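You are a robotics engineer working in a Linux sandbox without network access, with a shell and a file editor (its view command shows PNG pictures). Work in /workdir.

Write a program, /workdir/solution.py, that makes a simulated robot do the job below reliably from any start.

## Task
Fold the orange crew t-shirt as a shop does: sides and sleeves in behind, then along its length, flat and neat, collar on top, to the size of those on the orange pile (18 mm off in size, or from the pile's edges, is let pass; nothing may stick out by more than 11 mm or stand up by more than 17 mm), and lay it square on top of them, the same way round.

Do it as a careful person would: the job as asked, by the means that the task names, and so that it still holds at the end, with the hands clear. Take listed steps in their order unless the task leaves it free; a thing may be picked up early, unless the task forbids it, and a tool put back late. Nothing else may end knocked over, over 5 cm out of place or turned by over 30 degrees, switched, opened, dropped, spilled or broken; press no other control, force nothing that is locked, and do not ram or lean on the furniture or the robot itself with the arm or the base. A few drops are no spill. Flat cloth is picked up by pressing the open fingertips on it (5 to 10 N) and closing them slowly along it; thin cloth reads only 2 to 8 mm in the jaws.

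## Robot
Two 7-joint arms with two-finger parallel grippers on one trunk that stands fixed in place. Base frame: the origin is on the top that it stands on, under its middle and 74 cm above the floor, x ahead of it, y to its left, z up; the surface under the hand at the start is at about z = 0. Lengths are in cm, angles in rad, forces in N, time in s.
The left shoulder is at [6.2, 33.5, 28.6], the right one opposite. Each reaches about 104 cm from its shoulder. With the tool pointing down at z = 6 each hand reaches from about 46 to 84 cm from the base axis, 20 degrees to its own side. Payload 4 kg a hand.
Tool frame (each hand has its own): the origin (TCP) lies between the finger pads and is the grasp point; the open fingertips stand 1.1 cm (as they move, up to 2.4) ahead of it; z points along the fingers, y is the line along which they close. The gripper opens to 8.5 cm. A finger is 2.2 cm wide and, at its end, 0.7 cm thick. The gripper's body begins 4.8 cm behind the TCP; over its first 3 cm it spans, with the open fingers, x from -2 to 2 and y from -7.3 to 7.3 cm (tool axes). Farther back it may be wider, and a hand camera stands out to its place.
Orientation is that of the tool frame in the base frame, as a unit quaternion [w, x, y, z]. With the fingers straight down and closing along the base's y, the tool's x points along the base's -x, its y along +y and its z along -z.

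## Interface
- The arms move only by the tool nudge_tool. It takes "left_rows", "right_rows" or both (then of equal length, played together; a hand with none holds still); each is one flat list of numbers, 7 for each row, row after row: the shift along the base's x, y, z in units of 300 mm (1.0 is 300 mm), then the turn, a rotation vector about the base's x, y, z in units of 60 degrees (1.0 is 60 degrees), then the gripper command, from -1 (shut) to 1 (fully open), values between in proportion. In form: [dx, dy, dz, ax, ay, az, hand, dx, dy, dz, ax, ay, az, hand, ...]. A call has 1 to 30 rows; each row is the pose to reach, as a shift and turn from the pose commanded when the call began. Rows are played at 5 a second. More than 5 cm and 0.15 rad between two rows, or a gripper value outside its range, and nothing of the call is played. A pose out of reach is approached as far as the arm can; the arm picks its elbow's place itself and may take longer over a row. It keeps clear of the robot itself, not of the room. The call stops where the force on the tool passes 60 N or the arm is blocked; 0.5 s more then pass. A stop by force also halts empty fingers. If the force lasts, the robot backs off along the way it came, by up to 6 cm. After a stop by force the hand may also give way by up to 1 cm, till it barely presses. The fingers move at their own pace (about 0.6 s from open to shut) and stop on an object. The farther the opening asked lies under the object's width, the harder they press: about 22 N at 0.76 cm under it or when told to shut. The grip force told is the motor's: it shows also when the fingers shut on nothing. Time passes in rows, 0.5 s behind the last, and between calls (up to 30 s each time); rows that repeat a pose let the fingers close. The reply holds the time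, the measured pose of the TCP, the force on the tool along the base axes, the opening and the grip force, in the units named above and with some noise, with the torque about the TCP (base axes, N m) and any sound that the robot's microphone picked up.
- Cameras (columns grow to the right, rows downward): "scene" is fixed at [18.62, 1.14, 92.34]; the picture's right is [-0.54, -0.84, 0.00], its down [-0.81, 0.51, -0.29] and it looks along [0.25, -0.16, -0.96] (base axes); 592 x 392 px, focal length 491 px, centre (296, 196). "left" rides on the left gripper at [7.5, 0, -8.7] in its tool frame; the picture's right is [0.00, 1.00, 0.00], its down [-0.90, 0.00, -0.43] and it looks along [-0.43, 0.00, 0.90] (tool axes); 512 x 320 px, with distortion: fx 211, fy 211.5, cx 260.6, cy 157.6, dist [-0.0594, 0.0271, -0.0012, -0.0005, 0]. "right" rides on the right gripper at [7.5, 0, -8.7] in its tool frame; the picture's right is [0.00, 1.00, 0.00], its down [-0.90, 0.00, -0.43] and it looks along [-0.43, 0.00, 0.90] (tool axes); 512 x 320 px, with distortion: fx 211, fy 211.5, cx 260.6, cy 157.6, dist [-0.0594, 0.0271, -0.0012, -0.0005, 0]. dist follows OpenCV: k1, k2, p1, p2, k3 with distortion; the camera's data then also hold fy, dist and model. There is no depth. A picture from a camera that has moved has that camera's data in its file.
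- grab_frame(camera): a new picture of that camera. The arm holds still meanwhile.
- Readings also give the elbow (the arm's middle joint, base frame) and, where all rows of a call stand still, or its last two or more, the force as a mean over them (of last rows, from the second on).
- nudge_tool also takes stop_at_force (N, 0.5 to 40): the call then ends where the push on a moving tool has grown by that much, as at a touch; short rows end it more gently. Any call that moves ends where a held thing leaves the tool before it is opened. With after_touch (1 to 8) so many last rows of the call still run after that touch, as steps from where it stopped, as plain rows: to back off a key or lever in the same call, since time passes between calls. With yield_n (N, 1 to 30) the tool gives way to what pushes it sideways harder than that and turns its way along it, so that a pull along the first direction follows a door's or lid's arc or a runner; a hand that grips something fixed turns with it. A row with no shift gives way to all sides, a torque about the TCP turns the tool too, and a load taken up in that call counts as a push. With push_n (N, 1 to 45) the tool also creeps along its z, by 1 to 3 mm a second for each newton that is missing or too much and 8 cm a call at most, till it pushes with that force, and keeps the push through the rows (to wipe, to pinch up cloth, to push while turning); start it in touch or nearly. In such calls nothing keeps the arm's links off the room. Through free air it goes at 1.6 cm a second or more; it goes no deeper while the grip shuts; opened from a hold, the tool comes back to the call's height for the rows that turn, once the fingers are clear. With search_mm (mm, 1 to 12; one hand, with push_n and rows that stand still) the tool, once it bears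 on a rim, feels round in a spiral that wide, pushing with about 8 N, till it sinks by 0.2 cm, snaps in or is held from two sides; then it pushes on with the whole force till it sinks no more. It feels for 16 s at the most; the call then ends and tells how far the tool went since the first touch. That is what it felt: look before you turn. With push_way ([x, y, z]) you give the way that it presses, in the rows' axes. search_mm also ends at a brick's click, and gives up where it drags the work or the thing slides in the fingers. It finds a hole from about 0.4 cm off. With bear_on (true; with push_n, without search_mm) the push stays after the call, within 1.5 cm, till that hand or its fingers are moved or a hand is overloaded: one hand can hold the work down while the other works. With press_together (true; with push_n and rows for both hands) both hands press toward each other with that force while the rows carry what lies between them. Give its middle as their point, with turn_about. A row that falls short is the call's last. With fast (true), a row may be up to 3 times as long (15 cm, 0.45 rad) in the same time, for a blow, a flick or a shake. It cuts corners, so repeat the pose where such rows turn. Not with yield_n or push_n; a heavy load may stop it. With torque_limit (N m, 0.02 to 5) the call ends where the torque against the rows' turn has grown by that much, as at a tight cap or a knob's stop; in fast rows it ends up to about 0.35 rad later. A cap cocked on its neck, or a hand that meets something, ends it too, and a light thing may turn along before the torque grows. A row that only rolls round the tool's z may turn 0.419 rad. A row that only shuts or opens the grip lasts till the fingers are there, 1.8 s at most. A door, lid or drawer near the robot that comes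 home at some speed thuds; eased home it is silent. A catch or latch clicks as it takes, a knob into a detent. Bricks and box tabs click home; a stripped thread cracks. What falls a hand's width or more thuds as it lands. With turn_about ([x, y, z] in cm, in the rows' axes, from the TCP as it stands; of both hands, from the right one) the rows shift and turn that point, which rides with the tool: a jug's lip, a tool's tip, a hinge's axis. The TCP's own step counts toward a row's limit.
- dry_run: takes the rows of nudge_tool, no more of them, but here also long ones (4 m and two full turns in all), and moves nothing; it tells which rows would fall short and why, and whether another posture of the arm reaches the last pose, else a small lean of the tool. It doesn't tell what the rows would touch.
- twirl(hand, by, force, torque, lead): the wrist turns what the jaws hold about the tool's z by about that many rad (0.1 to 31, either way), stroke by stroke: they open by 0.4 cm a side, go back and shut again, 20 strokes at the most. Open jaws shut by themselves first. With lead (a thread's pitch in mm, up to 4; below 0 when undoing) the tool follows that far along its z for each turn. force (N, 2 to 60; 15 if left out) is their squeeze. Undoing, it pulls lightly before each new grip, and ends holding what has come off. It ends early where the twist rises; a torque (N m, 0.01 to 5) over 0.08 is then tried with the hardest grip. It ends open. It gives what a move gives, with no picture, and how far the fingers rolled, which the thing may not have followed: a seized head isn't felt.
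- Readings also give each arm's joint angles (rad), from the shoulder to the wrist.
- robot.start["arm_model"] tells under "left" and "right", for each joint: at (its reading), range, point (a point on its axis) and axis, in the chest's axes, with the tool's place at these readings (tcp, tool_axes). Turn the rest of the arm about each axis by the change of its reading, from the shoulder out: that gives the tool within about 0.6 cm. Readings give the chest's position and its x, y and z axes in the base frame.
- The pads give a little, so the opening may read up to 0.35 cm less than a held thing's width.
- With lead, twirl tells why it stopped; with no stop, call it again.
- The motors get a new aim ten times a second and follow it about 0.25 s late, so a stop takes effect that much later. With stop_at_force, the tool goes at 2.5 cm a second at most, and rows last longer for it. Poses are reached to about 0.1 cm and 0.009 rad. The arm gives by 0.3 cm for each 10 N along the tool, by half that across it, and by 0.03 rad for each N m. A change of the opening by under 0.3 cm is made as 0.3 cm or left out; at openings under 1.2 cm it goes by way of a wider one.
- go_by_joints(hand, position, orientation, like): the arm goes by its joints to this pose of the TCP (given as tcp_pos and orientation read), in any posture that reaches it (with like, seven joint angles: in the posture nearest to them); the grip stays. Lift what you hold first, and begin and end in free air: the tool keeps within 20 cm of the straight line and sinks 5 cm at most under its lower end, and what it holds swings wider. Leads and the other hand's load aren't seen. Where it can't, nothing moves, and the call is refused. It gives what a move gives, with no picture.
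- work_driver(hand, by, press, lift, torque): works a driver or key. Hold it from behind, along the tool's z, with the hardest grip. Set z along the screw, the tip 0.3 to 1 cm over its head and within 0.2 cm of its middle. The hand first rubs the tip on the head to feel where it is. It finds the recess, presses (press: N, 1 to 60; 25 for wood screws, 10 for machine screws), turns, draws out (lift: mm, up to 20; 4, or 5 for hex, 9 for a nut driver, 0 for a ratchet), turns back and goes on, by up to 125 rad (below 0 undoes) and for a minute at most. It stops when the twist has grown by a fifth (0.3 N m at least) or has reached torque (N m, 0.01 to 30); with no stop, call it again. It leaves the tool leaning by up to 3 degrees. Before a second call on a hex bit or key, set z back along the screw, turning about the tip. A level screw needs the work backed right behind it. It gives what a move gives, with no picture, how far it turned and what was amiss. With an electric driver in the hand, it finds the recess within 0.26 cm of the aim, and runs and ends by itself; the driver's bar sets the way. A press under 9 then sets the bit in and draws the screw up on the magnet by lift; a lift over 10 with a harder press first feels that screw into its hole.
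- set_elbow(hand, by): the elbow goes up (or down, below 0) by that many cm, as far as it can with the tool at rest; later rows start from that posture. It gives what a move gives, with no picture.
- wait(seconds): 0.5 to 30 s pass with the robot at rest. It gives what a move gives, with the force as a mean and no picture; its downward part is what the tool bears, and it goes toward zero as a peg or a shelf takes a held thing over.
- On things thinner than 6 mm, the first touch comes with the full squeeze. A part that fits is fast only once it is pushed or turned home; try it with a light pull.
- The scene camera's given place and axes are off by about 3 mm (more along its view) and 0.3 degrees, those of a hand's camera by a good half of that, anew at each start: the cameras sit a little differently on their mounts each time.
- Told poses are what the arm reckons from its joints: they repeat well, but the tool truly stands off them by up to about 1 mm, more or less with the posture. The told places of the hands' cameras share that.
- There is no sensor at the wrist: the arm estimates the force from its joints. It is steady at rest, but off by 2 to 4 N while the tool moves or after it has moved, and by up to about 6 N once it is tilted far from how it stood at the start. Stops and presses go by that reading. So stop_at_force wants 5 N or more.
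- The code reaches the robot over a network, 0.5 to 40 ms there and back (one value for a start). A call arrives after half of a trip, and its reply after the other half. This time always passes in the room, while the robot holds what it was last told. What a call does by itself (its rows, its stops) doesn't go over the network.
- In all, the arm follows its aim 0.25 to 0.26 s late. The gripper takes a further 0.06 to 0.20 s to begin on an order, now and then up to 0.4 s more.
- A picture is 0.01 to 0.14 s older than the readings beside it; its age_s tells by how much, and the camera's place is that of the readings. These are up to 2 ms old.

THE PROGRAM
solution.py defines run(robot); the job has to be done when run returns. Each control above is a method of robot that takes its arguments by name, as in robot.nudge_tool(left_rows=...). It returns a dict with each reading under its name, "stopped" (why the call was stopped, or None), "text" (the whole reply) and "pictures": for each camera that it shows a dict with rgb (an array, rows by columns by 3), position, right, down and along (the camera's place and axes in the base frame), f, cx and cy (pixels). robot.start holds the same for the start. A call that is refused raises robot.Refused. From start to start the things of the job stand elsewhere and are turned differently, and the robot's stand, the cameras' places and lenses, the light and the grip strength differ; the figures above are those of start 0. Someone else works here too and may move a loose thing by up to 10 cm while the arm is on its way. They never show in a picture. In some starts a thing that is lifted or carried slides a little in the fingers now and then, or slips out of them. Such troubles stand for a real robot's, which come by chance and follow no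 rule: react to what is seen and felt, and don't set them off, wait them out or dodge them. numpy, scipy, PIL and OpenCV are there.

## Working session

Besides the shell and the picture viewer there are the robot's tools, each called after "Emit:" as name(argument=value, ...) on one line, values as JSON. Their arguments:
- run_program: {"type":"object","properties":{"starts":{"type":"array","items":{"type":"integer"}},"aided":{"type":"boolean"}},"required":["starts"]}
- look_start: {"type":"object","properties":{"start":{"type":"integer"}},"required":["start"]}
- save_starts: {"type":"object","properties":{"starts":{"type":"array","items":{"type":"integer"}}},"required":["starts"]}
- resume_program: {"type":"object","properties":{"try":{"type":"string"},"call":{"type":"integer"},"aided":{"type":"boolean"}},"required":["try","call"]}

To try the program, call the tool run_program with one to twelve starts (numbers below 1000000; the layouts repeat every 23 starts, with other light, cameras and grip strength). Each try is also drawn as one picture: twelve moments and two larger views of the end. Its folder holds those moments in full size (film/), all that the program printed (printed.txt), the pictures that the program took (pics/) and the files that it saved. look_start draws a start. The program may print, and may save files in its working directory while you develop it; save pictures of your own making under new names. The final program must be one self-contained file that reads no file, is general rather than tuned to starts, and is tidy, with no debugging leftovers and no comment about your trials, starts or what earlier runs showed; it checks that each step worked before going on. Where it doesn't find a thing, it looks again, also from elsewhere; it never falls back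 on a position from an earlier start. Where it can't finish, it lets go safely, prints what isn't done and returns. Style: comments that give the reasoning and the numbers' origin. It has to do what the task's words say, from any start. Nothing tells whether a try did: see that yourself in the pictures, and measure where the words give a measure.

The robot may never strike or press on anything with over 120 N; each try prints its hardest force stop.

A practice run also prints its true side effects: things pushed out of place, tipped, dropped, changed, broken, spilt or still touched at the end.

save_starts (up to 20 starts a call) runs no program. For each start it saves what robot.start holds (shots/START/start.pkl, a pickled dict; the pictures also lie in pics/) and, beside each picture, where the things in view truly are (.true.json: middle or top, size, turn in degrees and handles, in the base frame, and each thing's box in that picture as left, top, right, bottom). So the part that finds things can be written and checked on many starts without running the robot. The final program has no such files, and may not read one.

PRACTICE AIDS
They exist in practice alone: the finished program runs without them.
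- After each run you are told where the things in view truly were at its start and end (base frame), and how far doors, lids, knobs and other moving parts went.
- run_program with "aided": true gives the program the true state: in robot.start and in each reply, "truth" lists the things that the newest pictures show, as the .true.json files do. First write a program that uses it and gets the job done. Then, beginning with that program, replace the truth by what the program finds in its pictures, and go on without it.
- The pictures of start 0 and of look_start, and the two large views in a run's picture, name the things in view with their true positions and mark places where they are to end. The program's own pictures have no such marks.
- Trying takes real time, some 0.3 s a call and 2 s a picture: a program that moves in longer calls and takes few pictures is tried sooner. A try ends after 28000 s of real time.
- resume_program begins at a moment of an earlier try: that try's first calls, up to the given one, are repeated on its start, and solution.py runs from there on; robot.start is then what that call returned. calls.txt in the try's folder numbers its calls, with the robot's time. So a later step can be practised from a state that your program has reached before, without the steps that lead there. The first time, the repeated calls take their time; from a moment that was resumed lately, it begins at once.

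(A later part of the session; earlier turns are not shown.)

```bash
cd /workdir; wc -l src/*.py; cat src/h_pile.py
```

```text
   269 src/a_base.py
   351 src/b_rig.py
   226 src/c_see.py
   223 src/d_bench.py
   182 src/e_shirt.py
   459 src/f_hands.py
   469 src/g_job.py
   330 src/h_pile.py
    12 src/z_run.py
  2521 total

    # Onto the pile. Often only one hand reaches it, and from one hand the folded shirt cannot
    # hang without falling open. So it is slid to a berth beside the pile and drawn up from there.

    def see_packet(self, centre, lenience):
        """The folded shirt on the top: its slab, and its print's place in that; None if it is
        not neat or not of the pile's size. Its outline is 1.5 cm high, its print 2.3 cm."""
        bench = self.bench
        for _ in range(2):
            picture = self.picture_of(centre, 42)
            view, higher = (TopView([picture], bench, centre, 30, z, bench.pile.box(1.5)) for z in (1.5, 2.3))
            cloth = Cloth(view, bench)
            marks, match = find_print(higher, norm(higher.grid.xy - cloth.centre) < 18)
            if norm(cloth.centre - centre) < 5 and match > 0.85:
                break
            centre = cloth.centre
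        packet = fit_slab(view, Slab(cloth.centre, marks.first, SLAB_SIZE, 2.3))
        # The pull shortens it a little; patted flat, it grows a little wider.
        off, out = np.abs(packet.size - bench.pile.size - (0.3, -0.1)), packet.distance(cloth.rim).max()
        self.tell(f"folded, it measures {packet.size.round(1)} cm; the pile {bench.pile.size.round(1)} cm")
        if (match < 0.85 or off.max() > self.leeway() + lenience or out > 1.0 + lenience
                or cloth.area < (0.85 - lenience / 10) * packet.size.prod()):
            return None
        return packet, packet.local(marks.origin)

    def close_pictures(self, slab):
        """Six pictures of a folded shirt from 27 cm over it, with one hand that does not
        turn between them, so that the error of its camera's mount drops out."""
        rig = self.rig

        def ways(i):
            found = []
            for price, [(p, r)], _ in view_ways(rig.arms[HANDS[i]], slab.centre, slab.top + 27):
                across = unit(r[:2, 1])
                shifts = [a * across + b * left_of(across) for a, b in ((-8, -5), (0, -5), (8, -5), (8, 5), (0, 5), (-8, 5))]
                found.append((price, [(p + at(shift), r) for shift in shifts], None))
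            return {HANDS[i]: found}

        i, plan = rig.choose([0.2 * rig.reach(h, slab.centre) for h in HANDS], ways)
        rig.begin(plan)
        pictures = []
        for k in range(len(plan)):
            if k:
                rig.withdraw(plan.leg(k))
            pictures.append(rig.picture(HANDS[i]))
        return pictures

    def leeway(self):
        """Of the 1.8 cm that the task lets pass, 0.2 cm are kept back for errors of measure,
        unless the shirt has had to be folded anew several times."""
        return np.interp(self.steps, (35, 60), (1.6, 1.8))

    def plan_pull(self, packet):
        """The plan for drawing the packet onto the pile by the middle of its nearer side.
        It follows the hand like a cart with its axle TAIL behind, so that axle is led along
        a smooth curve. The plan's `bend` sums up how much that curve turns."""
        pile = self.bench.pile
        side = np.sign((pile.centre - packet.centre) @ pile.second)
        out, end = side * packet.second, side * pile.second
        hold = Hold(packet.world((-PULL_GRIP, side * packet.size[1] / 2)), out, self.bite, self.bite + 2.5)
        goal = pile.world(packet.local(hold.spots(0)[1])) + 0.25 * end      # the lower half lags
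        first, last = hold.spots(0)[1] - TAIL * out, goal - TAIL * end
        length = norm(last - first)
        a, b = (wrap(bearing(last - first) - bearing(way)) for way in (out, end))
        curve = interpolate.CubicHermiteSpline((0, 1), (first, last), (out * length, end * length))

        # Stops as (share of the curve, cm ahead of it, height). 6.6 cm over the pile the drooping
        # corners just clear its edge; held higher, the packet curls.
        stops = [(0.02, 0, 4)] + [(f, -f, pile.top + 6.6) for f in np.linspace(0.08, 1, 6)] + [(1, 0, pile.top + 1)]

        def ways(i):
            """The edge lies down best from fingers that trail; a wall or the arm's reach may forbid it."""
            found = []
            for trail, aside, flip in itertools.product(PULL_TRAILS, (0, 17, -17, 34, -34), (1, -1)):
                r = tool_down(out * flip, left_of(out) * aside - out * SCOOP)
                p = tips_at(at(hold.spots(0)[0]), r, hold.opening)
                poses = [(p + UP * HOVER, r), (p, r)]
                for f, ahead, z in stops:
                    way = unit(curve(f, 1))
                    r = tool_down(way * flip, left_of(way) * aside - way * np.interp(f, (0, 0.08), (SCOOP, trail)))
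                    poses.append((tips_at(at(curve(f) + (TAIL + ahead) * way, z), r, 0.0), r))
                # Only the outer finger moves as they open; any drag on the upper half would ruck it.
                p = poses[-1][0] + 2.3 * flip * r[:, 1] + 0.3 * r[:, 2]
                poses += [(p, r), (p + at(1.7 * end, 5.6), r), (p + at(0.7 * end, 11), r)]
                found.append(((25 - trail) / 50 + abs(aside) / 100, poses, (0, flip)))
            return {HANDS[i]: found}

        with self.rig.on_pile():
            i, plan = self.rig.choose([0.0, 0.0], ways)
        plan.holds = {HANDS[i]: hold}
        plan.side, plan.bend = side, abs(a) + abs(b) + abs(a + b) + 4 * short(3.5, abs(length - BERTH - 1.5))
        return plan

    def berth(self, size):
        """The best place from which to draw the packet onto the pile, and the bend of that pull."""
        pile = self.bench.pile
        side, turn = (v.ravel() for v in np.meshgrid((1, -1), np.arange(-40, 41, 5)))
        end, axle = bearing(pile.first) + 90 * side, TAIL + self.bite - size[1] / 2
        centre = pile.centre - axle * heading(end) - BERTH * heading(end - turn / 2) + axle * heading(end - turn)
        berths = facing(centre, bearing(pile.first) - turn)
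        outline = along_rim(Slab((0, 0), heading(0), size, 0).corners(), 4.0)
        price = (turn / 20) ** 2 + short(self.slide_room(berths.world(outline)), 2.0) + norm(centre - self.home()) / 20
        for i in np.argsort(price)[:12]:
            try:
                return berths[i], self.plan_pull(Slab(centre[i], berths.first[i], size, 0)).bend
            except Trouble:
                continue
        raise Trouble("no hand reaches the pile")

    def slide_toward(self, packet, berth):
        """Slide the packet to the berth, or to a place on the way. Returns where it is then."""
        bench, pivot = self.bench, np.zeros(2)
        outline = along_rim(packet.local(packet.corners()), 4.0)
        xy = bench.grid.xy[::3, ::3].reshape(-1, 2)
        xy = np.r_[[berth.origin, packet.centre], xy[(bench.room(xy) > 9) & (norm(xy - packet.centre) < 70)]]
        place, share = (v.ravel() for v in np.meshgrid(range(len(xy)), (1, 0.75, 0.5, 0.25, 0)))
        left = (1 - share) * wrap(bearing(berth.first) - bearing(packet.first))
        goals = facing(xy[place], bearing(berth.first) - left)
        prices = (self.slide_price(goals, berth, pivot, outline) + norm(goals.origin - berth.origin) / 25 + np.abs(left) / 45
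                  + short(self.slide_room(goals.world(outline)), min(self.slide_room(berth.world(outline)), 2.0)))
        stays = (norm(goals.origin - packet.centre) < 6) & (np.abs(wrap(bearing(goals.first) - bearing(packet.first))) < 15)
        prices[1:] += 0.5 + 3 * stays[1:]
        plan = self.plan_slide(packet, pivot[None], outline, goals, prices)
        self.slide(plan)
        return plan.frame.origin

    def pull(self, plan):
        rig, (hand,) = self.rig, plan.holds
        self.tell("drawing the shirt onto the pile")
        self.pinch(plan, leeway=1.5)
        if rig.opening(hand) < 0.42:        # both halves read 0.55 cm or more, the upper one alone 0.3
            self.bite = min(self.bite + 0.6, 5.8)
            raise Trouble("only the upper half was pinched")
        rig.move(*(plan.leg(k) | {"step": 3.0} for k in range(2, len(plan) - 3)))
        self.check_grip(plan.holds)
        rig.withdraw({hand: (*plan.leg(-3)[hand], 5.0), "rows": 4}, plan.leg(-2), {hand: (*plan.leg(-1)[hand], OPEN)})

    def stroke(self, strokes, opening=3.0):
        """Strokes over the shirt on the pile, each from, to (in the pile's frame) and height."""
        rig, pile = self.rig, self.bench.pile
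        stops = [stop for a, b, z in strokes for stop in ((a, 5.5), (a, z), (b, z), (b, 5.5))]

        def ways(i):
            arm, found = rig.arms[HANDS[i]], []
            aslant = heading(bearing(arm.outward(pile.centre)) + np.array([90, -90, 50, -50, 130, -130]))
            for closing in (pile.first, -pile.first, *aslant):
                poses = []
                for uv, z in [(stops[0][0], 11), *stops, (stops[-1][0], 11)]:
                    xy = pile.world(uv)
                    r = tool_down(closing, arm.easy_lean(at(xy, pile.top + 6), way=left_of(closing), limit=44))
                    poses.append((tips_at(at(xy, pile.top + z), r, opening), r))
                # Humps run along the sides, and so should the line between the fingertips.
                found.append((np.mean([1 + r[2, 2] for _, r in poses]) * 3 + 0.3 * abs(closing @ pile.second), poses, None))
            return {HANDS[i]: found}

        with rig.on_pile():
            i, plan = rig.choose([rig.reach(h, pile.centre) for h in HANDS], ways)
        rig.begin(plan)
        legs = [{HANDS[i]: (*plan.leg(k)[HANDS[i]], opening), "rows": 2 if k % 4 in (2, 3) else 1} for k in range(1, len(plan))]
        for k in range(0, len(legs) - 1, 4):
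            if rig.play(*legs[k:k + 4]):
                rig.withdraw(legs[k + 3])
        rig.withdraw(legs[-1], {HANDS[i]: (None, None, OPEN), "rows": 3})

    def push_in(self, out, pushes):
        """Push in the cloth that hangs over one side of the pile. `out` points off that side and
        the pushes are (place, overhang), in the pile's frame. The fingers come up under the
        overhang, then go in just over the pile's top; the cloth springs back by about 1.5 cm."""
        rig, pile = self.rig, self.bench.pile
        way, opening = pile.way(out), 5.0
        stops = [(pile.world(uv + out * d), z) for uv, over in pushes for d, z in (
            (4.5, 7), (4.5, -1.8), (1.7, -1.5), (1.5, 0.2), (-min(0.4 * over, 1.2), 0.25), (2.5, 1.0), (2.5, 7))]

        def ways(i):
            arm, found = rig.arms[HANDS[i]], []
            for flip, aside in itertools.product((1, -1), (0, 20, -20)):
                tools = [tool_down(left_of(way) * flip, arm.easy_lean(at(xy, pile.top + 2), left_of(way) * aside - 8 * way, way, 30))
                         for xy, _ in stops]
                found.append((abs(aside) / 20, [(tips_at(at(xy, pile.top + z), r, opening), r) for (xy, z), r in zip(stops, tools)], None))
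            return {HANDS[i]: found}

        with rig.on_pile():
            i, plan = rig.choose([rig.reach(h, pile.centre) for h in HANDS], ways)
        rig.begin(plan)
        rig.withdraw(*({HANDS[i]: (*plan.leg(k)[HANDS[i]], opening), "rows": 2} for k in range(len(plan))),
                     {HANDS[i]: (None, None, OPEN), "rows": 3})

    def overhangs(self, pictures):
        """For each side of the pile (collar, right, fold, left): the way out, and three places
        on it, each with how far the shirt's outline stands out there."""
        pile, found = self.bench.pile, []
        view = TopView(pictures, self.bench, pile.centre, 22, pile.top + 0.7)
        rim = pile.local(view.grid.outline(view.grid.piece(view.grid.morph(view.cloth, cv2.MORPH_OPEN, 0.5), pile.centre)))
        for out in np.array([(-1, 0), (0, -1), (1, 0), (0, 1)], float):
            half, third = abs(out @ pile.size) / 2, abs(left_of(out) @ pile.size) / 3
            parts = np.clip(np.round(rim @ left_of(out) / third), -1, 1)
            found.append((out, [(out * half + left_of(out) * k * (third - 0.3), ((rim @ out - half) * (parts == k)).max())
                                for k in (-1, 0, 1)]))
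        return found

    def neaten(self):
        """Pat the humps of the shirt on the pile and push in what hangs over, until it lies well
        or gets no better. Returns its height map, how far it stands out over each of the
        pile's sides, and by how much its highest place stands up."""
        pile = self.bench.pile
        slab = Slab(pile.centre, pile.first, pile.size, pile.top + THICK)
        limit = pile.size / 2 - 2.1     # a fingertip on the pile's rounded edge would drag the shirt off
        for rounds_left in range(5, -1, -1):
            relief = Relief(self.close_pictures(slab), self.bench, slab)
            humps, sides = relief.humps(slab.top + 1.0), self.overhangs(relief.pictures)
            over = np.array([max(far for _, far in places) for _, places in sides])
            stands_up = humps[0][1] + 0.3 - slab.top if humps else 0.0      # the map rounds off a peak
            # A push raises a ridge and a pat spreads the cloth again, so neither is done without
            # need, and the last two rounds are kept for patting.
            push = (over.max() > 1.5 or over[1] + over[3] > 1.8) and rounds_left > 2
            pat = stands_up > (1.5 if over.max() < 1.2 and rounds_left > 2 else 1.6)
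            self.tell(f"it stands up by {stands_up:.2f} cm and over the pile's edges by {over.round(1)} cm")
            if not rounds_left or over.max() > 4 or not (pat or push):
                return relief, over, stands_up
            if pat:
                self.stroke([(np.clip(uv, -limit, limit),) * 2 + (0.2,) for uv, _ in humps[:6]])
            for out, places in sides if push else ():
                if pushes := [(place, far) for place, far in places if far > 0.9]:
                    attempt(self.push_in, out, pushes)

    def lies_well(self, packet, print_place):
        """Whether the shirt lies flat and square on the pile. Where it stands out over the pile
        its outline shows that; where it falls short, its height at the sides and its print at
        the ends. The pull has drawn the fold's end 0.7 cm nearer to the print."""
        pile = self.bench.pile
        relief, over, stands_up = self.neaten()
        view = TopView(relief.pictures, self.bench, pile.centre, 22, pile.top + 2.0)
        marks, match = find_print(view, pile.distance(view.grid.xy) < 3)
        shift, turn = pile.local(marks.origin)[0] - print_place[0], wrap(bearing(marks.first) - bearing(pile.first))
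        right, left = relief.sides(pile.top + 1.0)
        reaches = np.array([packet.size[0] / 2 - shift, right, packet.size[0] / 2 + shift - 0.7, left])
        off = np.where(over > 0.4, over, np.minimum(reaches - np.tile(pile.size / 2, 2), over))
        self.tell(f"collar, right, fold and left are {off.round(1)} cm off, the print {turn:.0f} degrees")
        # Each side is measured where it reaches farthest, which overstates the width by 0.4 cm.
        return (match > 0.8 and abs(turn) < 10 and stands_up < min(self.leeway(), 1.7)
                and max(*np.abs(off), abs(off[1] + off[3] - 0.4)) < self.leeway())

    def lift_off(self):
        """Take the shirt off the pile again. Returns where to look for it."""
        pile = self.bench.pile
        with self.rig.on_pile():
            plan = self.plan_lay([ridge_hold(pile.world((-5, 0)), pile.top)], self.lane)
        return self.do_lay(plan)

    def pile_is_bare(self):
        """Whether the print on top of the pile is that of its own top shirt, going by its height."""
        pile = self.bench.pile
        above = self.picture_of(pile.centre, 42)
        aside = self.picture_of(pile.centre, 42, offset=-16 * self.rig.arms[above.camera].outward(pile.centre))
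        height, agreement = print_height([above, aside], pile)
        return agreement > 0.8 and height < pile.top + 0.3

    def stack(self, centre):
        """Bring the folded shirt onto the pile. Returns False if it is not fit for that."""
        checked = False
        for slides in range(10):
            found = self.see_packet(centre, 0.4 * (slides > 0 or self.last_chance))
            if found is None:
                break
            packet = found[0]
            if not checked and norm(packet.centre - self.bench.pile.centre) < BERTH + 8:
                checked = self.measure_pile(self.bench.pile.centre)
            berth, bend = self.berth(packet.size)
            plan = attempt(self.plan_pull, packet)
            if plan and plan.bend < bend + 14:
                self.pull(plan)
                self.placed = found
                # The corner that led has lagged by about 2 cm: brush it out lightly (pressed,
                # the cloth is 0.7 cm thick).
                self.stroke([((7, 6.2 * plan.side), (8.3, 7.6 * plan.side), 0.8)])
                return True
            centre = self.slide_toward(packet, berth)
            self.look = centre, None
        return False

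    # The whole

    def step(self):
        """Look at the shirt and take it a step on. Returns whether the job is done."""
        if self.placed is not None:
            if self.failures < 4 and self.lies_well(*self.placed):
                return True
            if self.last_chance:
                raise Lost("the shirt lies on the pile, but not neatly enough")
            self.tell("that is not neat enough; the shirt is taken off again")
            self.placed = None
            self.look = self.lift_off()
        cloth = self.see_shirt(*self.look)
        if cloth is None:
            if self.pile_is_bare():
                raise Lost("the shirt is nowhere on the top")
            self.look = self.lift_off()
            return False
        self.look, stuck = (cloth.centre, None), self.failures >= 3
        if cloth.shirt and max(cloth.extent) < 30 and not stuck:
            self.last = None
            if self.stack(cloth.centre):
                return False
            self.tell("that is not neat or not of the pile's size; the shirt is folded anew")
            cloth = self.see_shirt(*self.look) or cloth
        strip = not stuck and self.as_strip(cloth)
        look = strip and self.fold_length(*strip)
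        self.look = look or self.do_lay(self.next_lay(cloth, stuck))
        return False

    def do(self):
        """The whole job; raises Lost if it cannot be finished."""
        began = time.time()
        self.look = self.survey(), None
        self.plan_lays()
        for self.steps in itertools.count():
            spent = max(self.steps / MOST_STEPS, (time.time() - began) / PATIENCE)
            self.last_chance = spent > 0.92
            if spent >= 1 and self.placed is None:
                raise Lost("the shirt would not come out neat enough, and is not on the pile")
            try:
                if self.step():
                    return
                self.failures = 0
            except (Trouble, self.rig.robot.Refused, *UNREADABLE) as why:
                self.tell(f"that did not work: {why}")
                self.failures += 1
                self.make_safe()
                if self.failures > 1:       # it may be the way to the viewpoints that fails
                    self.look = self.look[0] + 4 * heading(137 * self.failures), heading(50 * self.failures)
```

```bash
cd /workdir; cat src/g_job.py
```

```text
# ------------------------------------------------------------------- the job

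SWINGS = (0, 35, -35)           # a corner can be pinched from several sides

# Where the hands hold for the lay by the shirt's side, in the shirt's frame.
SIDE_HANDS = np.array([SLEEVE_TOP - (2.6, 1.1), HEM + (2, -2)])

# What must show beside the pile afterwards: the shoulder, the collar, the print, the hem.
LANDMARKS = np.array([SEAM, NECK, NECK * MIRROR, (28, -6), HEM, (0, 8)])

# Where they hold a shirt whose sides are folded in, to let its far side fall open again.
EDGE_HANDS = np.array([(43.0, HALF_WIDTH - 2), (2.0, HALF_WIDTH - 2)])

# The side folds. The first is along the line that the hands hold; its bend takes up
# cloth, so that line lies a little farther out than the edge that it makes.
FOLD = HALF_WIDTH + 0.4
SHOULDER = np.array([np.interp(FOLD, (NECK[1], SEAM[1]), (NECK[0], SEAM[0])), FOLD])
FOLD_HANDS = np.array([(SHOULDER[0] - 2.2, HALF_WIDTH - 1.4), (1.8, HALF_WIDTH - 1.4)])
TURN_BACK = 20.3                # the fingertips' height at the turn that makes the second
FOLD_SLANT = 0.018              # without it the hem's end comes out 0.8 cm wider than the collar's

# The last fold: where the hands hold, and the prices of its leads (see tuck_stops).
TUCK_GRIP = 6.7
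LEADS = {18: 0.0, 7: 0.6, 1: 1.3}

# The pull onto the pile. Leaned by SCOOP degrees, the outer finger reaches the top while the
# inner one presses on the cloth, and so gets under both halves. It grips PULL_GRIP from the
# middle toward the collar, whose corner would else roll under.
SCOOP, PULL_GRIP = 11, 0.5
PULL_TRAILS = (25, 12, 0, -12, -24)
THICK = 2.05                    # a shirt of the pile
TAIL, BERTH = 18.0, 28.0        # see plan_pull; the berth leaves room for a finger by the pile

# From the heap to the pile it is some ten steps. The work is given up after this many, or
# after this many seconds, whichever comes first.
MOST_STEPS, PATIENCE = 100, 8000


def side_folds(begin):
    """The stops (as in Lay) that fold both sides in. Held by the first fold's line, the
    shirt hangs with that side dropped behind it. Its far side is drawn onto the top,
    front down; then the hands turn back and lay the body over it, front up."""
    z, b = TURN_BACK + fingertip(0.0), TURN_BACK - 1
    return [(begin, 42, 0), (b - 10, z + 1.6, 0), (b, z, 0), (b - 4, z - 1.4, 0), (0.4 * b, 0.55 * z, 10), (0.0, 3.6, 20)]


def tuck_travel(lead):
    """How far the hands go in the last fold. As they rise the hem is drawn to 11.5 cm ahead
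    of them; they must go 23 cm beyond where it stays, or it is left rolled under."""
    return min(lead, 11) + 11.5 + 23


def tuck_stops(lead):
    """The hands' way in the last fold, as (toward the hem, height, trail). Lifted by its middle
    line just until the hem comes free, and carried on in an arc about the hem, the shirt lies
    down with the hem's half under the collar's. Lifted higher, the sleeves would swing out. They
    stay in best where the hands go some way, the lead, as they rise; but that takes room."""
    end = tuck_travel(lead)
    return [(0, 6, 0), (lead / 2, 15, 0), (lead, 22, 0), (end - 18, 21, 0), (end - 8, 15, 0), (end - 2, 7, 5),
            (end, 4.2, 15), (end + 4, 5.7, 15), (end + 4, 14, 0)]


def fold_holds():
    """Holds on the first fold's line, at the shoulder and the hem, in the shirt's frame."""
    return [Hold(point, out, 1.8, 4.0, (0, 1), (0, 20, -20))
            for point, out in ((SHOULDER - (0.4, 0), (1, 0)), ((0.0, FOLD), (-1, 0)))]


def ridge_hold(point, support=0.0):
    """A hold anywhere within the cloth."""
    return Hold(point, (1, 0), 0.0, 7.0, (1, 0), (0, 45, 90, 135), support=support)


def mirrored(frames):
    return Frame(frames.origin, frames.first, -frames.second)


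class Job(Hands):
    """The steps from the heap to the pile."""

    def __init__(self, robot):
        super().__init__(robot)
        self.last = None                        # the kind of the last lay, if it went well,
        self.ended_in = self.left_at = None     # its frame, and where it left the held points
        self.tries = []                         # the lays since work was last begun anew
        self.repeated = False                   # whether the last lay had the holds of the one before
        self.misses = []                        # holds with which a lay failed
        self.slides = 0                         # since the last lay
        self.look = None                        # where to look for the shirt next: its middle and long way
        self.steps = 0                          # steps taken so far
        self.failures = 0                       # steps in a row that went wrong
        self.last_chance = False                # whether there is no time left to begin anew
        self.placed = None                      # the packet and its print's place, once it is on the pile
        self.bite = 4.3                         # of the pinch that draws the packet onto the pile

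    # The bench and the pile

    def survey(self):
        """Map the bench and find the pile. Returns where the shirt seems to be."""
        rig, bench = self.rig, self.bench
        spheres = {h: rig.spheres(h)[0] for h in HANDS}
        pictures = [Picture(data, camera, spheres) for camera, data in rig.robot.start["pictures"].items()]
        bench.find_edge(pictures)
        bench.learn(pictures)
        rig.raise_elbows()
        # The middle of the strip that both hands work on, then to its left and right.
        middle, whole = np.array([40.0, 0.0]), (np.array([35.0, 15.0]), np.array([75.0, 105.0]))
        middle -= bench.normal * short(bench.depth(middle), 22)
        for shift in (15, 45, -20, 30, 0, 60, -40):
            try:
                place = middle + bench.along * min(shift, rig.walls[1][1] - middle @ bench.along - 25)
                pictures += self.pictures_of(place, bench.along, 58, 20)
                bench.find_edge(pictures[-2:])
                if self.measure_pile(find_slab(TopView(pictures, bench, *whole, 3.0, cell=0.5))[0].centre):
                    cloth = attempt(Cloth, TopView(pictures, bench, *whole, 1.5, bench.pile.box(1.5), 0.5), bench)
                    return cloth.centre if cloth else middle
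            except Trouble:
                self.make_safe()
        raise Lost("the pile was not found")

    def measure_pile(self, near):
        """Look at the pile from close above; at first also from aside, for its height."""
        bench = self.bench
        top = 4.0 if bench.pile is None else bench.pile.top
        for _ in range(2):
            above = self.picture_of(near, 42)
            slab, likeness = find_slab(TopView([above], bench, near, 32, top - 1), near, 15)
            if likeness > 0.7 and norm(slab.centre - near) < 6:
                break
            near = slab.centre
        if likeness < 0.7:
            return False
        if bench.pile is None:
            aside = self.picture_of(slab.centre, 42, offset=-16 * self.rig.arms[above.camera].outward(slab.centre))
            height, agreement = print_height([above, aside], slab)
            if agreement > 0.8:
                top = THICK * max(round((height + 0.6) / THICK), 1)
        # The print lies in a hollow 0.6 cm deep, a little off the middle; a folded shirt is
        # widest 1.7 cm under its top. The print tells the pile from cloth that touches it.
        view = TopView([above], bench, slab.centre, 22, top - 0.6)
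        marks = find_print(view, slab.distance(view.grid.xy) < 0)[0]
        view = TopView([above], bench, slab.centre, 22, top - 1.7)
        slab = fit_slab(view, Slab(marks.world((0.2, 0.7)), marks.first, SLAB_SIZE, top), 1.0)
        self.rig.block = bench.pile = Slab(slab.centre, slab.along, slab.size + (0.6, 0), top)     # its ends are rounded
        return True

    def see_shirt(self, centre, long_way=None, height=58.0):
        """Find the whole shirt, looking first at `centre`; None if it is nowhere on the top."""
        bench = self.bench
        long_way = bench.along if long_way is None else long_way
        pictures, cloth = [], None
        elsewhere = iter((35, -35, 70, -70))
        while len(pictures) < 12:
            pictures += self.pictures_of(centre, long_way, height)
            under = TopView(pictures[-2:], bench, bench.pile.centre, 16, bench.pile.top - 1.7, cell=0.5)
            u, v = np.moveaxis(bench.pile.local(under.grid.xy), -1, 0)
            plain = (bench.pile.distance(under.grid.xy) < -2.5) & ((u < -3) | (np.abs(v) > 7))
            if (plain & under.known & ~under.cloth).sum() * under.grid.cell ** 2 > 15:
                self.measure_pile(bench.pile.centre)        # bare top shows there: it was moved
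            try:
                cloth = Cloth(TopView(pictures, bench, centre, 55, 0.5, bench.pile.box(1.5)), bench)
            except Trouble:
                centre = centre + bench.along * next(elsewhere, 0)
                continue
            if (cloth.unseen < 4 and norm(cloth.centre - centre) < 20) or len(pictures) >= 6:
                break
            if len(pictures) >= 4:
                pictures.append(self.rig.picture("scene"))
            centre, long_way = cloth.centre, turned(long_way, 0 if len(pictures) < 4 else 60)
        return cloth

    # Where to work

    def tuck_room(self, strips, lead):
        """A price for the room that the last fold takes. The collar may hang a little over
        the top's edge before it, and the fold itself afterwards."""
        bench, beyond = self.bench, tuck_travel(lead) + 3 - LENGTH / 2
        uv = along_rim(STRIP - (STRIP[:, :1] == 0) * [beyond, 0], 4.0)
        xy = strips.world(uv)
        depth = bench.depth(xy) + np.interp(uv[:, 0], (-beyond, 10 - beyond, 35, LENGTH), (2, 0, 0, 5))
        return (LEADS[lead] + (short(np.minimum(bench.clear(xy), bench.pile.distance(xy)).min(-1), 3.0) / 2.5) ** 2
                + (short(depth.min(-1), 4.0) / 4) ** 2 + short(bench.fence(xy).min(-1), 0.0) / 10)

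    def find_stations(self):
        """Try the last fold on the model at many places; keep those where it can be done."""
        rig, middle = self.rig, np.array([LENGTH / 2, 0.0])
        xy = self.bench.grid.xy[::2, ::2].reshape(-1, 2)
        xy = xy[(np.maximum(*(rig.reach(h, xy) for h in HANDS)) < 3) & (self.bench.room(xy) > HALF_WIDTH)]
        place, turn = (v.ravel() for v in np.meshgrid(range(len(xy)), Lay.TURNS))
        strips = facing(xy[place] - middle[0] * heading(turn), turn)
        efforts = []
        for hands, lead in itertools.product((HANDS, HANDS[::-1]), LEADS):
            efforts.append(self.tuck_room(strips, lead))
            for ahead, z, way in ((0, 2, strips.second), (lead, 22, None), (tuck_travel(lead) + 2, 4, None)):
                places = {h: strips.world(middle + (-ahead, v)) for h, v in zip(hands, (TUCK_GRIP, -TUCK_GRIP))}
                # So close together, the hands have room only well ahead of the columns.
                efforts[-1] += rig.tangle(places) / 4 + sum(
                    rig.reach(h, spot, way, z) + (short(spot[:, 0], 30.0) / 10) ** 2 for h, spot in places.items()) / 2
        order, traits, found = np.min(efforts, 0), np.c_[xy[place] / 8, strips.first * 3.5], {}
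        for _ in range(120):
            i = order.argmin()
            order += 0.5 * (norm(traits - traits[i]) < 1)
            order[i] = np.inf
            if plan := self.plan_tuck(strips[i]):
                found[i] = plan.cost
        if not found:
            raise Trouble("there is no room for the last fold")
        self.stations = strips[list(found)]
        self.station_prices = list(found.values()) + norm(self.stations.world((-6, 0)) - self.bench.pile.centre) / 120

    def station_price(self, strips):
        """The price of the last fold for shirts in these frames, with a slide before it."""
        middle = np.array([LENGTH / 2, 0.0])
        shift = norm(strips.world(middle)[:, None] - self.stations.world(middle))
        turn = np.abs(wrap(bearing(strips.first)[:, None] - bearing(self.stations.first)))
        slide = np.minimum(shift / 8 + turn / 30, 0.5) + shift / 60 + turn_price(1.5 * turn)
        return (self.station_prices / 2 + slide).min(1)

    def plan_lays(self):
        """Price the kinds of lay, the last first: each must leave the shirt where
        the hands can go on with it."""
        bench, home = self.bench, self.home()
        self.find_stations()

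        def lying(xy):
            return bench.cramp(xy) + (norm(xy.mean(-2) - home) / 45) ** 2

        def folded(frames, _):
            strips = shirt_in(frames, *FOLD_HANDS)
            rim = strips.world(along_rim(STRIP, 8.0))
            return lying(rim) / 2 + (short(bench.room(rim).min(1), 3.5) / 3) ** 2 + self.station_price(strips)

        def opened(frames, shirt, far):
            return (lying(frames.world(spread_over(np.array([(22, -1), (27, far), (-21, far), (-21, -1)]))))
                    + self.pinch_price(shirt, *fold_holds()) + self.fold.onward(mirrored(shirt)) / 2
                    + (short(bench.room(shirt.world([SLEEVE_TOP, HEM])).min(1), 3.5) / 2) ** 2
                    + (short(bench.pile.distance(shirt.world(LANDMARKS)).min(1), 6.0) / 5) ** 2)

        def near_side(frames, stops):
            return opened(frames, shirt_in(frames, *SIDE_HANDS), stops[1][0])

        def far_side(frames, _):
            return opened(frames, mirrored(shirt_in(frames, *EDGE_HANDS)), 28)

        def halved(frames, stops):
            half, far = DIAGONAL / 2 - 1, min(33, stops[0][0] - 2)
            pairs = [(Hold((0, far - 2), (0, 1), swings=SWINGS), Hold((side * half, 1), (side, 0), swings=SWINGS)) for side in (1, -1)]
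            return (lying(frames.world(spread_over(np.array([(half, 0), (14, far), (-14, far), (-half, 0)]))))
                    + sum(np.minimum(self.pinch_price(frames, *pair), 5.0) for pair in pairs) / 2)

        def long(frames, stops):
            far = min(55, stops[0][0] - 2)
            ends = (Hold((0, far), (0, 1), swings=SWINGS), Hold((0, -1), (0, -1), swings=SWINGS))
            onward = [self.diagonal.onward(Frame(frames.origin, frames.second * a, frames.first * b)) for a in (1, -1) for b in (1, -1)]
            return (lying(frames.world(spread_over(np.array([(0, 0), (9, 15), (9, far - 10), (0, far), (-9, far - 10), (-9, 15)]))))
                    + self.pinch_price(frames, *ends) + np.min(onward, 0))

        def draws(path, hang, *options):
            return [(path(hang, draw), price) for draw, price in options]

        def span(hands):
            return norm(hands[0] - hands[1])

        self.fold = Lay("folding the sides in", bench, span(FOLD_HANDS),
                        ((side_folds(-6), 0), (side_folds(-1), 0.3)), folded, FOLD_SLANT)
        self.reopen = Lay("opening the side folds again", bench, span(EDGE_HANDS),
                          draws(drawn_out, 35, (36, 0), (32, 0.4), (29, 1.0)), far_side)
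        self.side = Lay("spreading the shirt by one side", bench, span(SIDE_HANDS),
                        draws(doubled_under, 43, (33, 0), (28, 0.2), (25, 0.8)), near_side)
        self.diagonal = Lay("spreading the shirt by opposite corners", bench, DIAGONAL - 5,
                            draws(drawn_out, 34, (40, 0), (34, 0.3), (29, 0.8), (24, 1.6)), halved)
        self.lane = Lay("drawing the shirt out by one point", bench, 0,
                        draws(drawn_out, 57, (64, 0), (57, 0.4), (50, 1.2)), long)

    # Spreading the shirt and folding its sides

    def count(self, kind):
        return sum(plan.kind is kind for plan in self.tries)

    def edge_hold(self, cloth, k, bite=3.0):
        return Hold(cloth.rim[k], cloth.out[k], bite, bite + 2, swings=SWINGS)

    def corner(self, cloth, merit):
        """The rim's point with the most merit, sharp corners preferred. A little chance
        keeps a pinch that has failed from being tried again just so."""
        merit = merit - 12 * cloth.share - 3 * short(self.bench.room(cloth.rim + cloth.out * 2), 1.5) - 30 * ~cloth.true_edge
        merit -= short(1.5, np.minimum(*(self.rig.reach(h, cloth.rim) for h in HANDS))) * 5
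        return (merit - sum(8.0 * (norm(cloth.rim - miss) < 4) for miss in self.misses[-3:])).argmax()

    def flat_sides(self, cloth):
        """For each side of the shirt that lies flat enough for the side folds: the holds,
        the handedness that has it for the +v side, and how far it is off the flat outline."""
        found = []
        for shirt in (cloth.shirt, mirrored(cloth.shirt)) if cloth.shirt else ():
            fits = [cloth.fit_shoulder(shirt), cloth.fit_corner(shirt)]
            holds = [hold.placed(frame) for hold, (frame, _) in zip(fold_holds(), fits)]
            gap, span = max(gap for _, gap in fits), norm(holds[0].point - holds[1].point)
            if gap < 0.7 and span > 40:
                found.append((holds, shirt.handedness(), gap))
        return found

    def plan_fold(self, holds, handedness, gap):
        """The lay that folds both sides in and leaves the print on top."""
        plan = self.plan_lay(holds, self.fold, np.where(self.fold.frames.handedness() == handedness, np.inf, 0.0))
        plan.cost += 2 * gap
        return plan

    def plan_open(self, cloth, ends, kind):
        """Hung by two points of one side, the shirt falls open. The face that is up now
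        stays up where the cloth ends on the same side of the holds."""
        holds = [self.edge_hold(cloth, k) for k in ends]
        same = kind.frames.handedness() == np.sign(left_of(holds[0].point - holds[1].point) @ (cloth.centre - holds[1].point))
        # A first lay by the side is often followed by a second, which can turn the shirt over.
        return self.plan_lay(holds, kind, np.where(same == (cloth.print_area > 8), 0.0, 20.0 if self.count(self.side) else 4.0))

    def plan_reopen(self, cloth):
        """The lay that opens side folds which have come out badly, or None."""
        strip, length, sides = cloth.strip()
        if not (44 < length < 52 and 16 < np.median(sides[:, 1] - sides[:, 0]) < 26 and cloth.print_area > 20):
            return None
        ends = [[cloth.nearest(strip.world((u, side * HALF_WIDTH))) for u in (SHOULDER[0], 0)] for side in (1, -1)]
        return cheapest(attempt(self.plan_open, cloth, pair, self.reopen) for pair in ends)

    def same_holds(self, points):
        """Whether two points are those by which the last lay had the shirt's side."""
        return self.last is self.side and (norm(np.array(points)[:, None] - self.left_at).min(1) < 6).all()

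    def side_choices(self, cloth, misplaced):
        """Pairs of the rim's points that may be the ends of a side, the likeliest first. After
        a lay by both hands the shirt is nearly flat, so a poorer likeness will do."""
        flat = self.last not in (None, self.lane) or cloth.area > 950
        choices = [choice for choice in cloth.flanks() if choice[0] < (3.2 if flat else 2.2)]
        if flat:
            choices += [(3.2 + unlike, ends) for unlike, ends in cloth.corner_pairs()]
        # The same holds give the same lay; that is of use only to move the shirt or turn it over.
        if self.last is self.side and (misplaced or (cloth.print_area < 8 and not self.repeated)):
            return sorted(choices + [(3.0, tuple(cloth.nearest(xy) for xy in self.left_at))])
        return sorted(choice for choice in choices if not self.same_holds(cloth.rim[list(choice[1])]))

    def plan_side(self, cloth, misplaced):
        """The best lay by the shirt's side, or None."""
        best = None
        for unlike, ends in self.side_choices(cloth, misplaced)[:4]:
            if best and best.cost < 3 * unlike + 2:
                break
            if plan := attempt(self.plan_open, cloth, ends, self.side):
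                plan.cost += 3 * unlike
                best = cheapest([best, plan])
        return best

    def plan_folding(self, cloth):
        """The plan that takes a shirt which lies more or less open farthest on, or None."""
        flat = self.flat_sides(cloth)
        plan = cheapest(attempt(self.plan_fold, *side) for side in flat)
        if flat and not plan and self.last:     # it lies well, but out of the arms' reach
            self.last.blame(self.ended_in)
        if not plan and self.last in (self.fold, None) and self.count(self.reopen) < 3:
            plan = self.plan_reopen(cloth)
        if not plan and self.count(self.side) < 4:
            plan = self.plan_side(cloth, bool(flat))
        return plan

    def next_lay(self, cloth, stuck):
        """The next lay. A shirt that several lays have not put right is tangled, and is begun
        anew; so is one with which the work is stuck."""
        plan = None if stuck else self.plan_folding(cloth)
        # Hung by one point, the shirt's lowest point is a corner; laid out long, that is its
        # far end. Hung by that one, the far end is the opposite corner, 53 to 58 cm away.
        far = self.corner(cloth, norm(cloth.rim - self.left_at[0]) if self.last is self.lane else 0.3 * norm(cloth.rim - cloth.centre))
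        near = self.corner(cloth, norm(cloth.rim - cloth.rim[far]))
        enough = 51.5 - short(2, self.count(self.lane))
        if not plan and self.last is self.lane and norm(cloth.rim[far] - cloth.rim[near]) > enough:
            plan = attempt(self.plan_lay, [self.edge_hold(cloth, k) for k in (far, near)], self.diagonal)
        # Where that goes round in a circle, a hold half way between those two breaks it.
        if self.last is self.lane and self.count(self.lane) % 5 == 4:
            far = self.corner(cloth, norm(cloth.rim[:, None] - cloth.rim[[far, near]]).min(1))
        for k in (far, near, *cloth.corners):
            plan = plan or attempt(self.plan_lay, [self.edge_hold(cloth, k, 3.0 if self.last is self.lane else 4.0)], self.lane)
        middle = cloth.view.grid.xy.reshape(-1, 2)[np.minimum(cloth.depth, self.bench.room(cloth.view.grid.xy) - 4).argmax()]
        return plan or self.plan_lay([ridge_hold(middle)], self.lane)

    def do_lay(self, plan):
        """Returns where to look for the shirt afterwards: its middle and its long way."""
        kind, frame = plan.kind, plan.frame
        points = [hold.point for hold in plan.holds.values()]
        self.repeated = kind is self.side and self.same_holds(points)
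        self.misses += points
        self.tell(kind.purpose)
        try:
            self.pinch(plan)
            self.last = None
            self.lay(plan)
        except Trouble:
            # One failed pinch leaves the shirt nearly as the last lay left it.
            self.last = self.last if len(self.misses) <= 2 else None
            raise
        self.misses = []
        # The corners lie down 2 cm outside the places where the hands let go.
        self.last, self.left_at = kind, frame.world(np.c_[kind.offsets * 1.1, -2 + 0 * kind.offsets])
        self.ended_in, self.slides = frame, 0
        if kind is self.lane and self.count(kind) < len(self.tries):
            # The same lays would end the same way again.
            for tried in self.tries:
                tried.kind.blame(tried.frame, 0.3)
            self.tries = []
        self.tries.append(plan)
        if kind is self.lane:
            return frame.world((0, 27)), frame.second
        return frame.world((0, 10 if kind is self.fold else 15)), frame.first

    # Folding along the length

    def plan_tuck(self, strip, length=LENGTH):
        """The plan for the last fold, or None. The hands lean apart to pass each other."""
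        middle, best = length / 2 + 0.8, None       # so that the collar ends on the hem, not beyond it
        holds = [Hold((middle, side * TUCK_GRIP), (1, 0), 0.0, 7.0, (1, 0), splays=[(0, -lean * side) for lean in (-8, 4, 16, 26)])
                 for side in (1, -1)]
        for lead in sorted(LEADS, key=lambda lead: self.tuck_room(strip, lead)):
            room = self.tuck_room(strip, lead)
            if room + 0.5 > (best.cost if best else 9.0):
                break
            paths = [[(at(strip.world(hold.point - (ahead, 0)), z), 0, strip.first * trail) for ahead, z, trail in tuck_stops(lead)]
                     for hold in holds]
            plan = attempt(self.plan_carry, [hold.placed(strip) for hold in holds], paths)
            if plan:
                plan.cost += room + sum((1 + poses[k][1][2, 2]) for poses in plan.poses.values() for k in (4, 8))
                plan.frame = Frame(strip.world((middle - tuck_travel(lead) + 7, 0)), -strip.first, -strip.second)
                best = cheapest([best, plan])
        return best

    def as_strip(self, cloth):
        """The frame and length of a shirt whose sides are folded in well, else None.
        A flap that is too narrow, as where the print is off the middle, would fall open."""
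        if cloth.shirt is None:
            return None
        strip, length, sides = cloth.strip()
        widths, off = sides[:, 1] - sides[:, 0], strip.local(cloth.shirt.world([(LENGTH - 7, 0), (LENGTH / 2, 0)]))[:, 1]
        wanted = self.bench.pile.size[1] - 2.2      # the last fold spreads it by that much
        allowed = (1.1 + 0.2 * self.count(self.reopen), 2.6)
        if (abs(length - LENGTH) < 2.2 and (np.abs(off) < allowed).all() and abs(np.median(widths) - wanted) < 1.5
                and widths.max() < wanted + 2.4 and widths[:38].min() > wanted - 2.2):
            return strip, length
        return None

    def fold_length(self, strip, length):
        """Fold along the length, or first slide the shirt to where that can be done. Returns
        where to look next, or None if neither is possible."""
        tuck, slide = self.plan_tuck(strip, length), None
        if self.slides < 4 and (not tuck or tuck.cost > self.station_prices.min() + 0.7 + self.slides / 2):
            if self.slides:         # it has been slid here, so this place is worse than it seemed
                self.station_prices += (norm(self.stations.world(STRIP) - strip.world(STRIP)).max(1) < 8) * 0.7
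            slide = attempt(self.plan_slide, strip, np.array([(37, 0), (11, 0)]), along_rim(STRIP, 8.0), self.stations, self.station_prices)
        plan = cheapest([tuck, slide])
        if plan is None:
            return None
        self.last = None
        if plan is slide:
            self.slides += 1
            self.slide(plan)
            return plan.frame.world((LENGTH / 2, 0)), plan.frame.first
        self.slides = 0
        self.tell("folding the shirt along its length")
        self.pinch(plan)
        self.rig.move(*(plan.leg(k) for k in range(2, len(plan) - 2)))
        self.check_grip(plan.holds)
        self.let_go([plan.leg(-2), plan.leg(-1)])
        return plan.frame.origin, plan.frame.first
```

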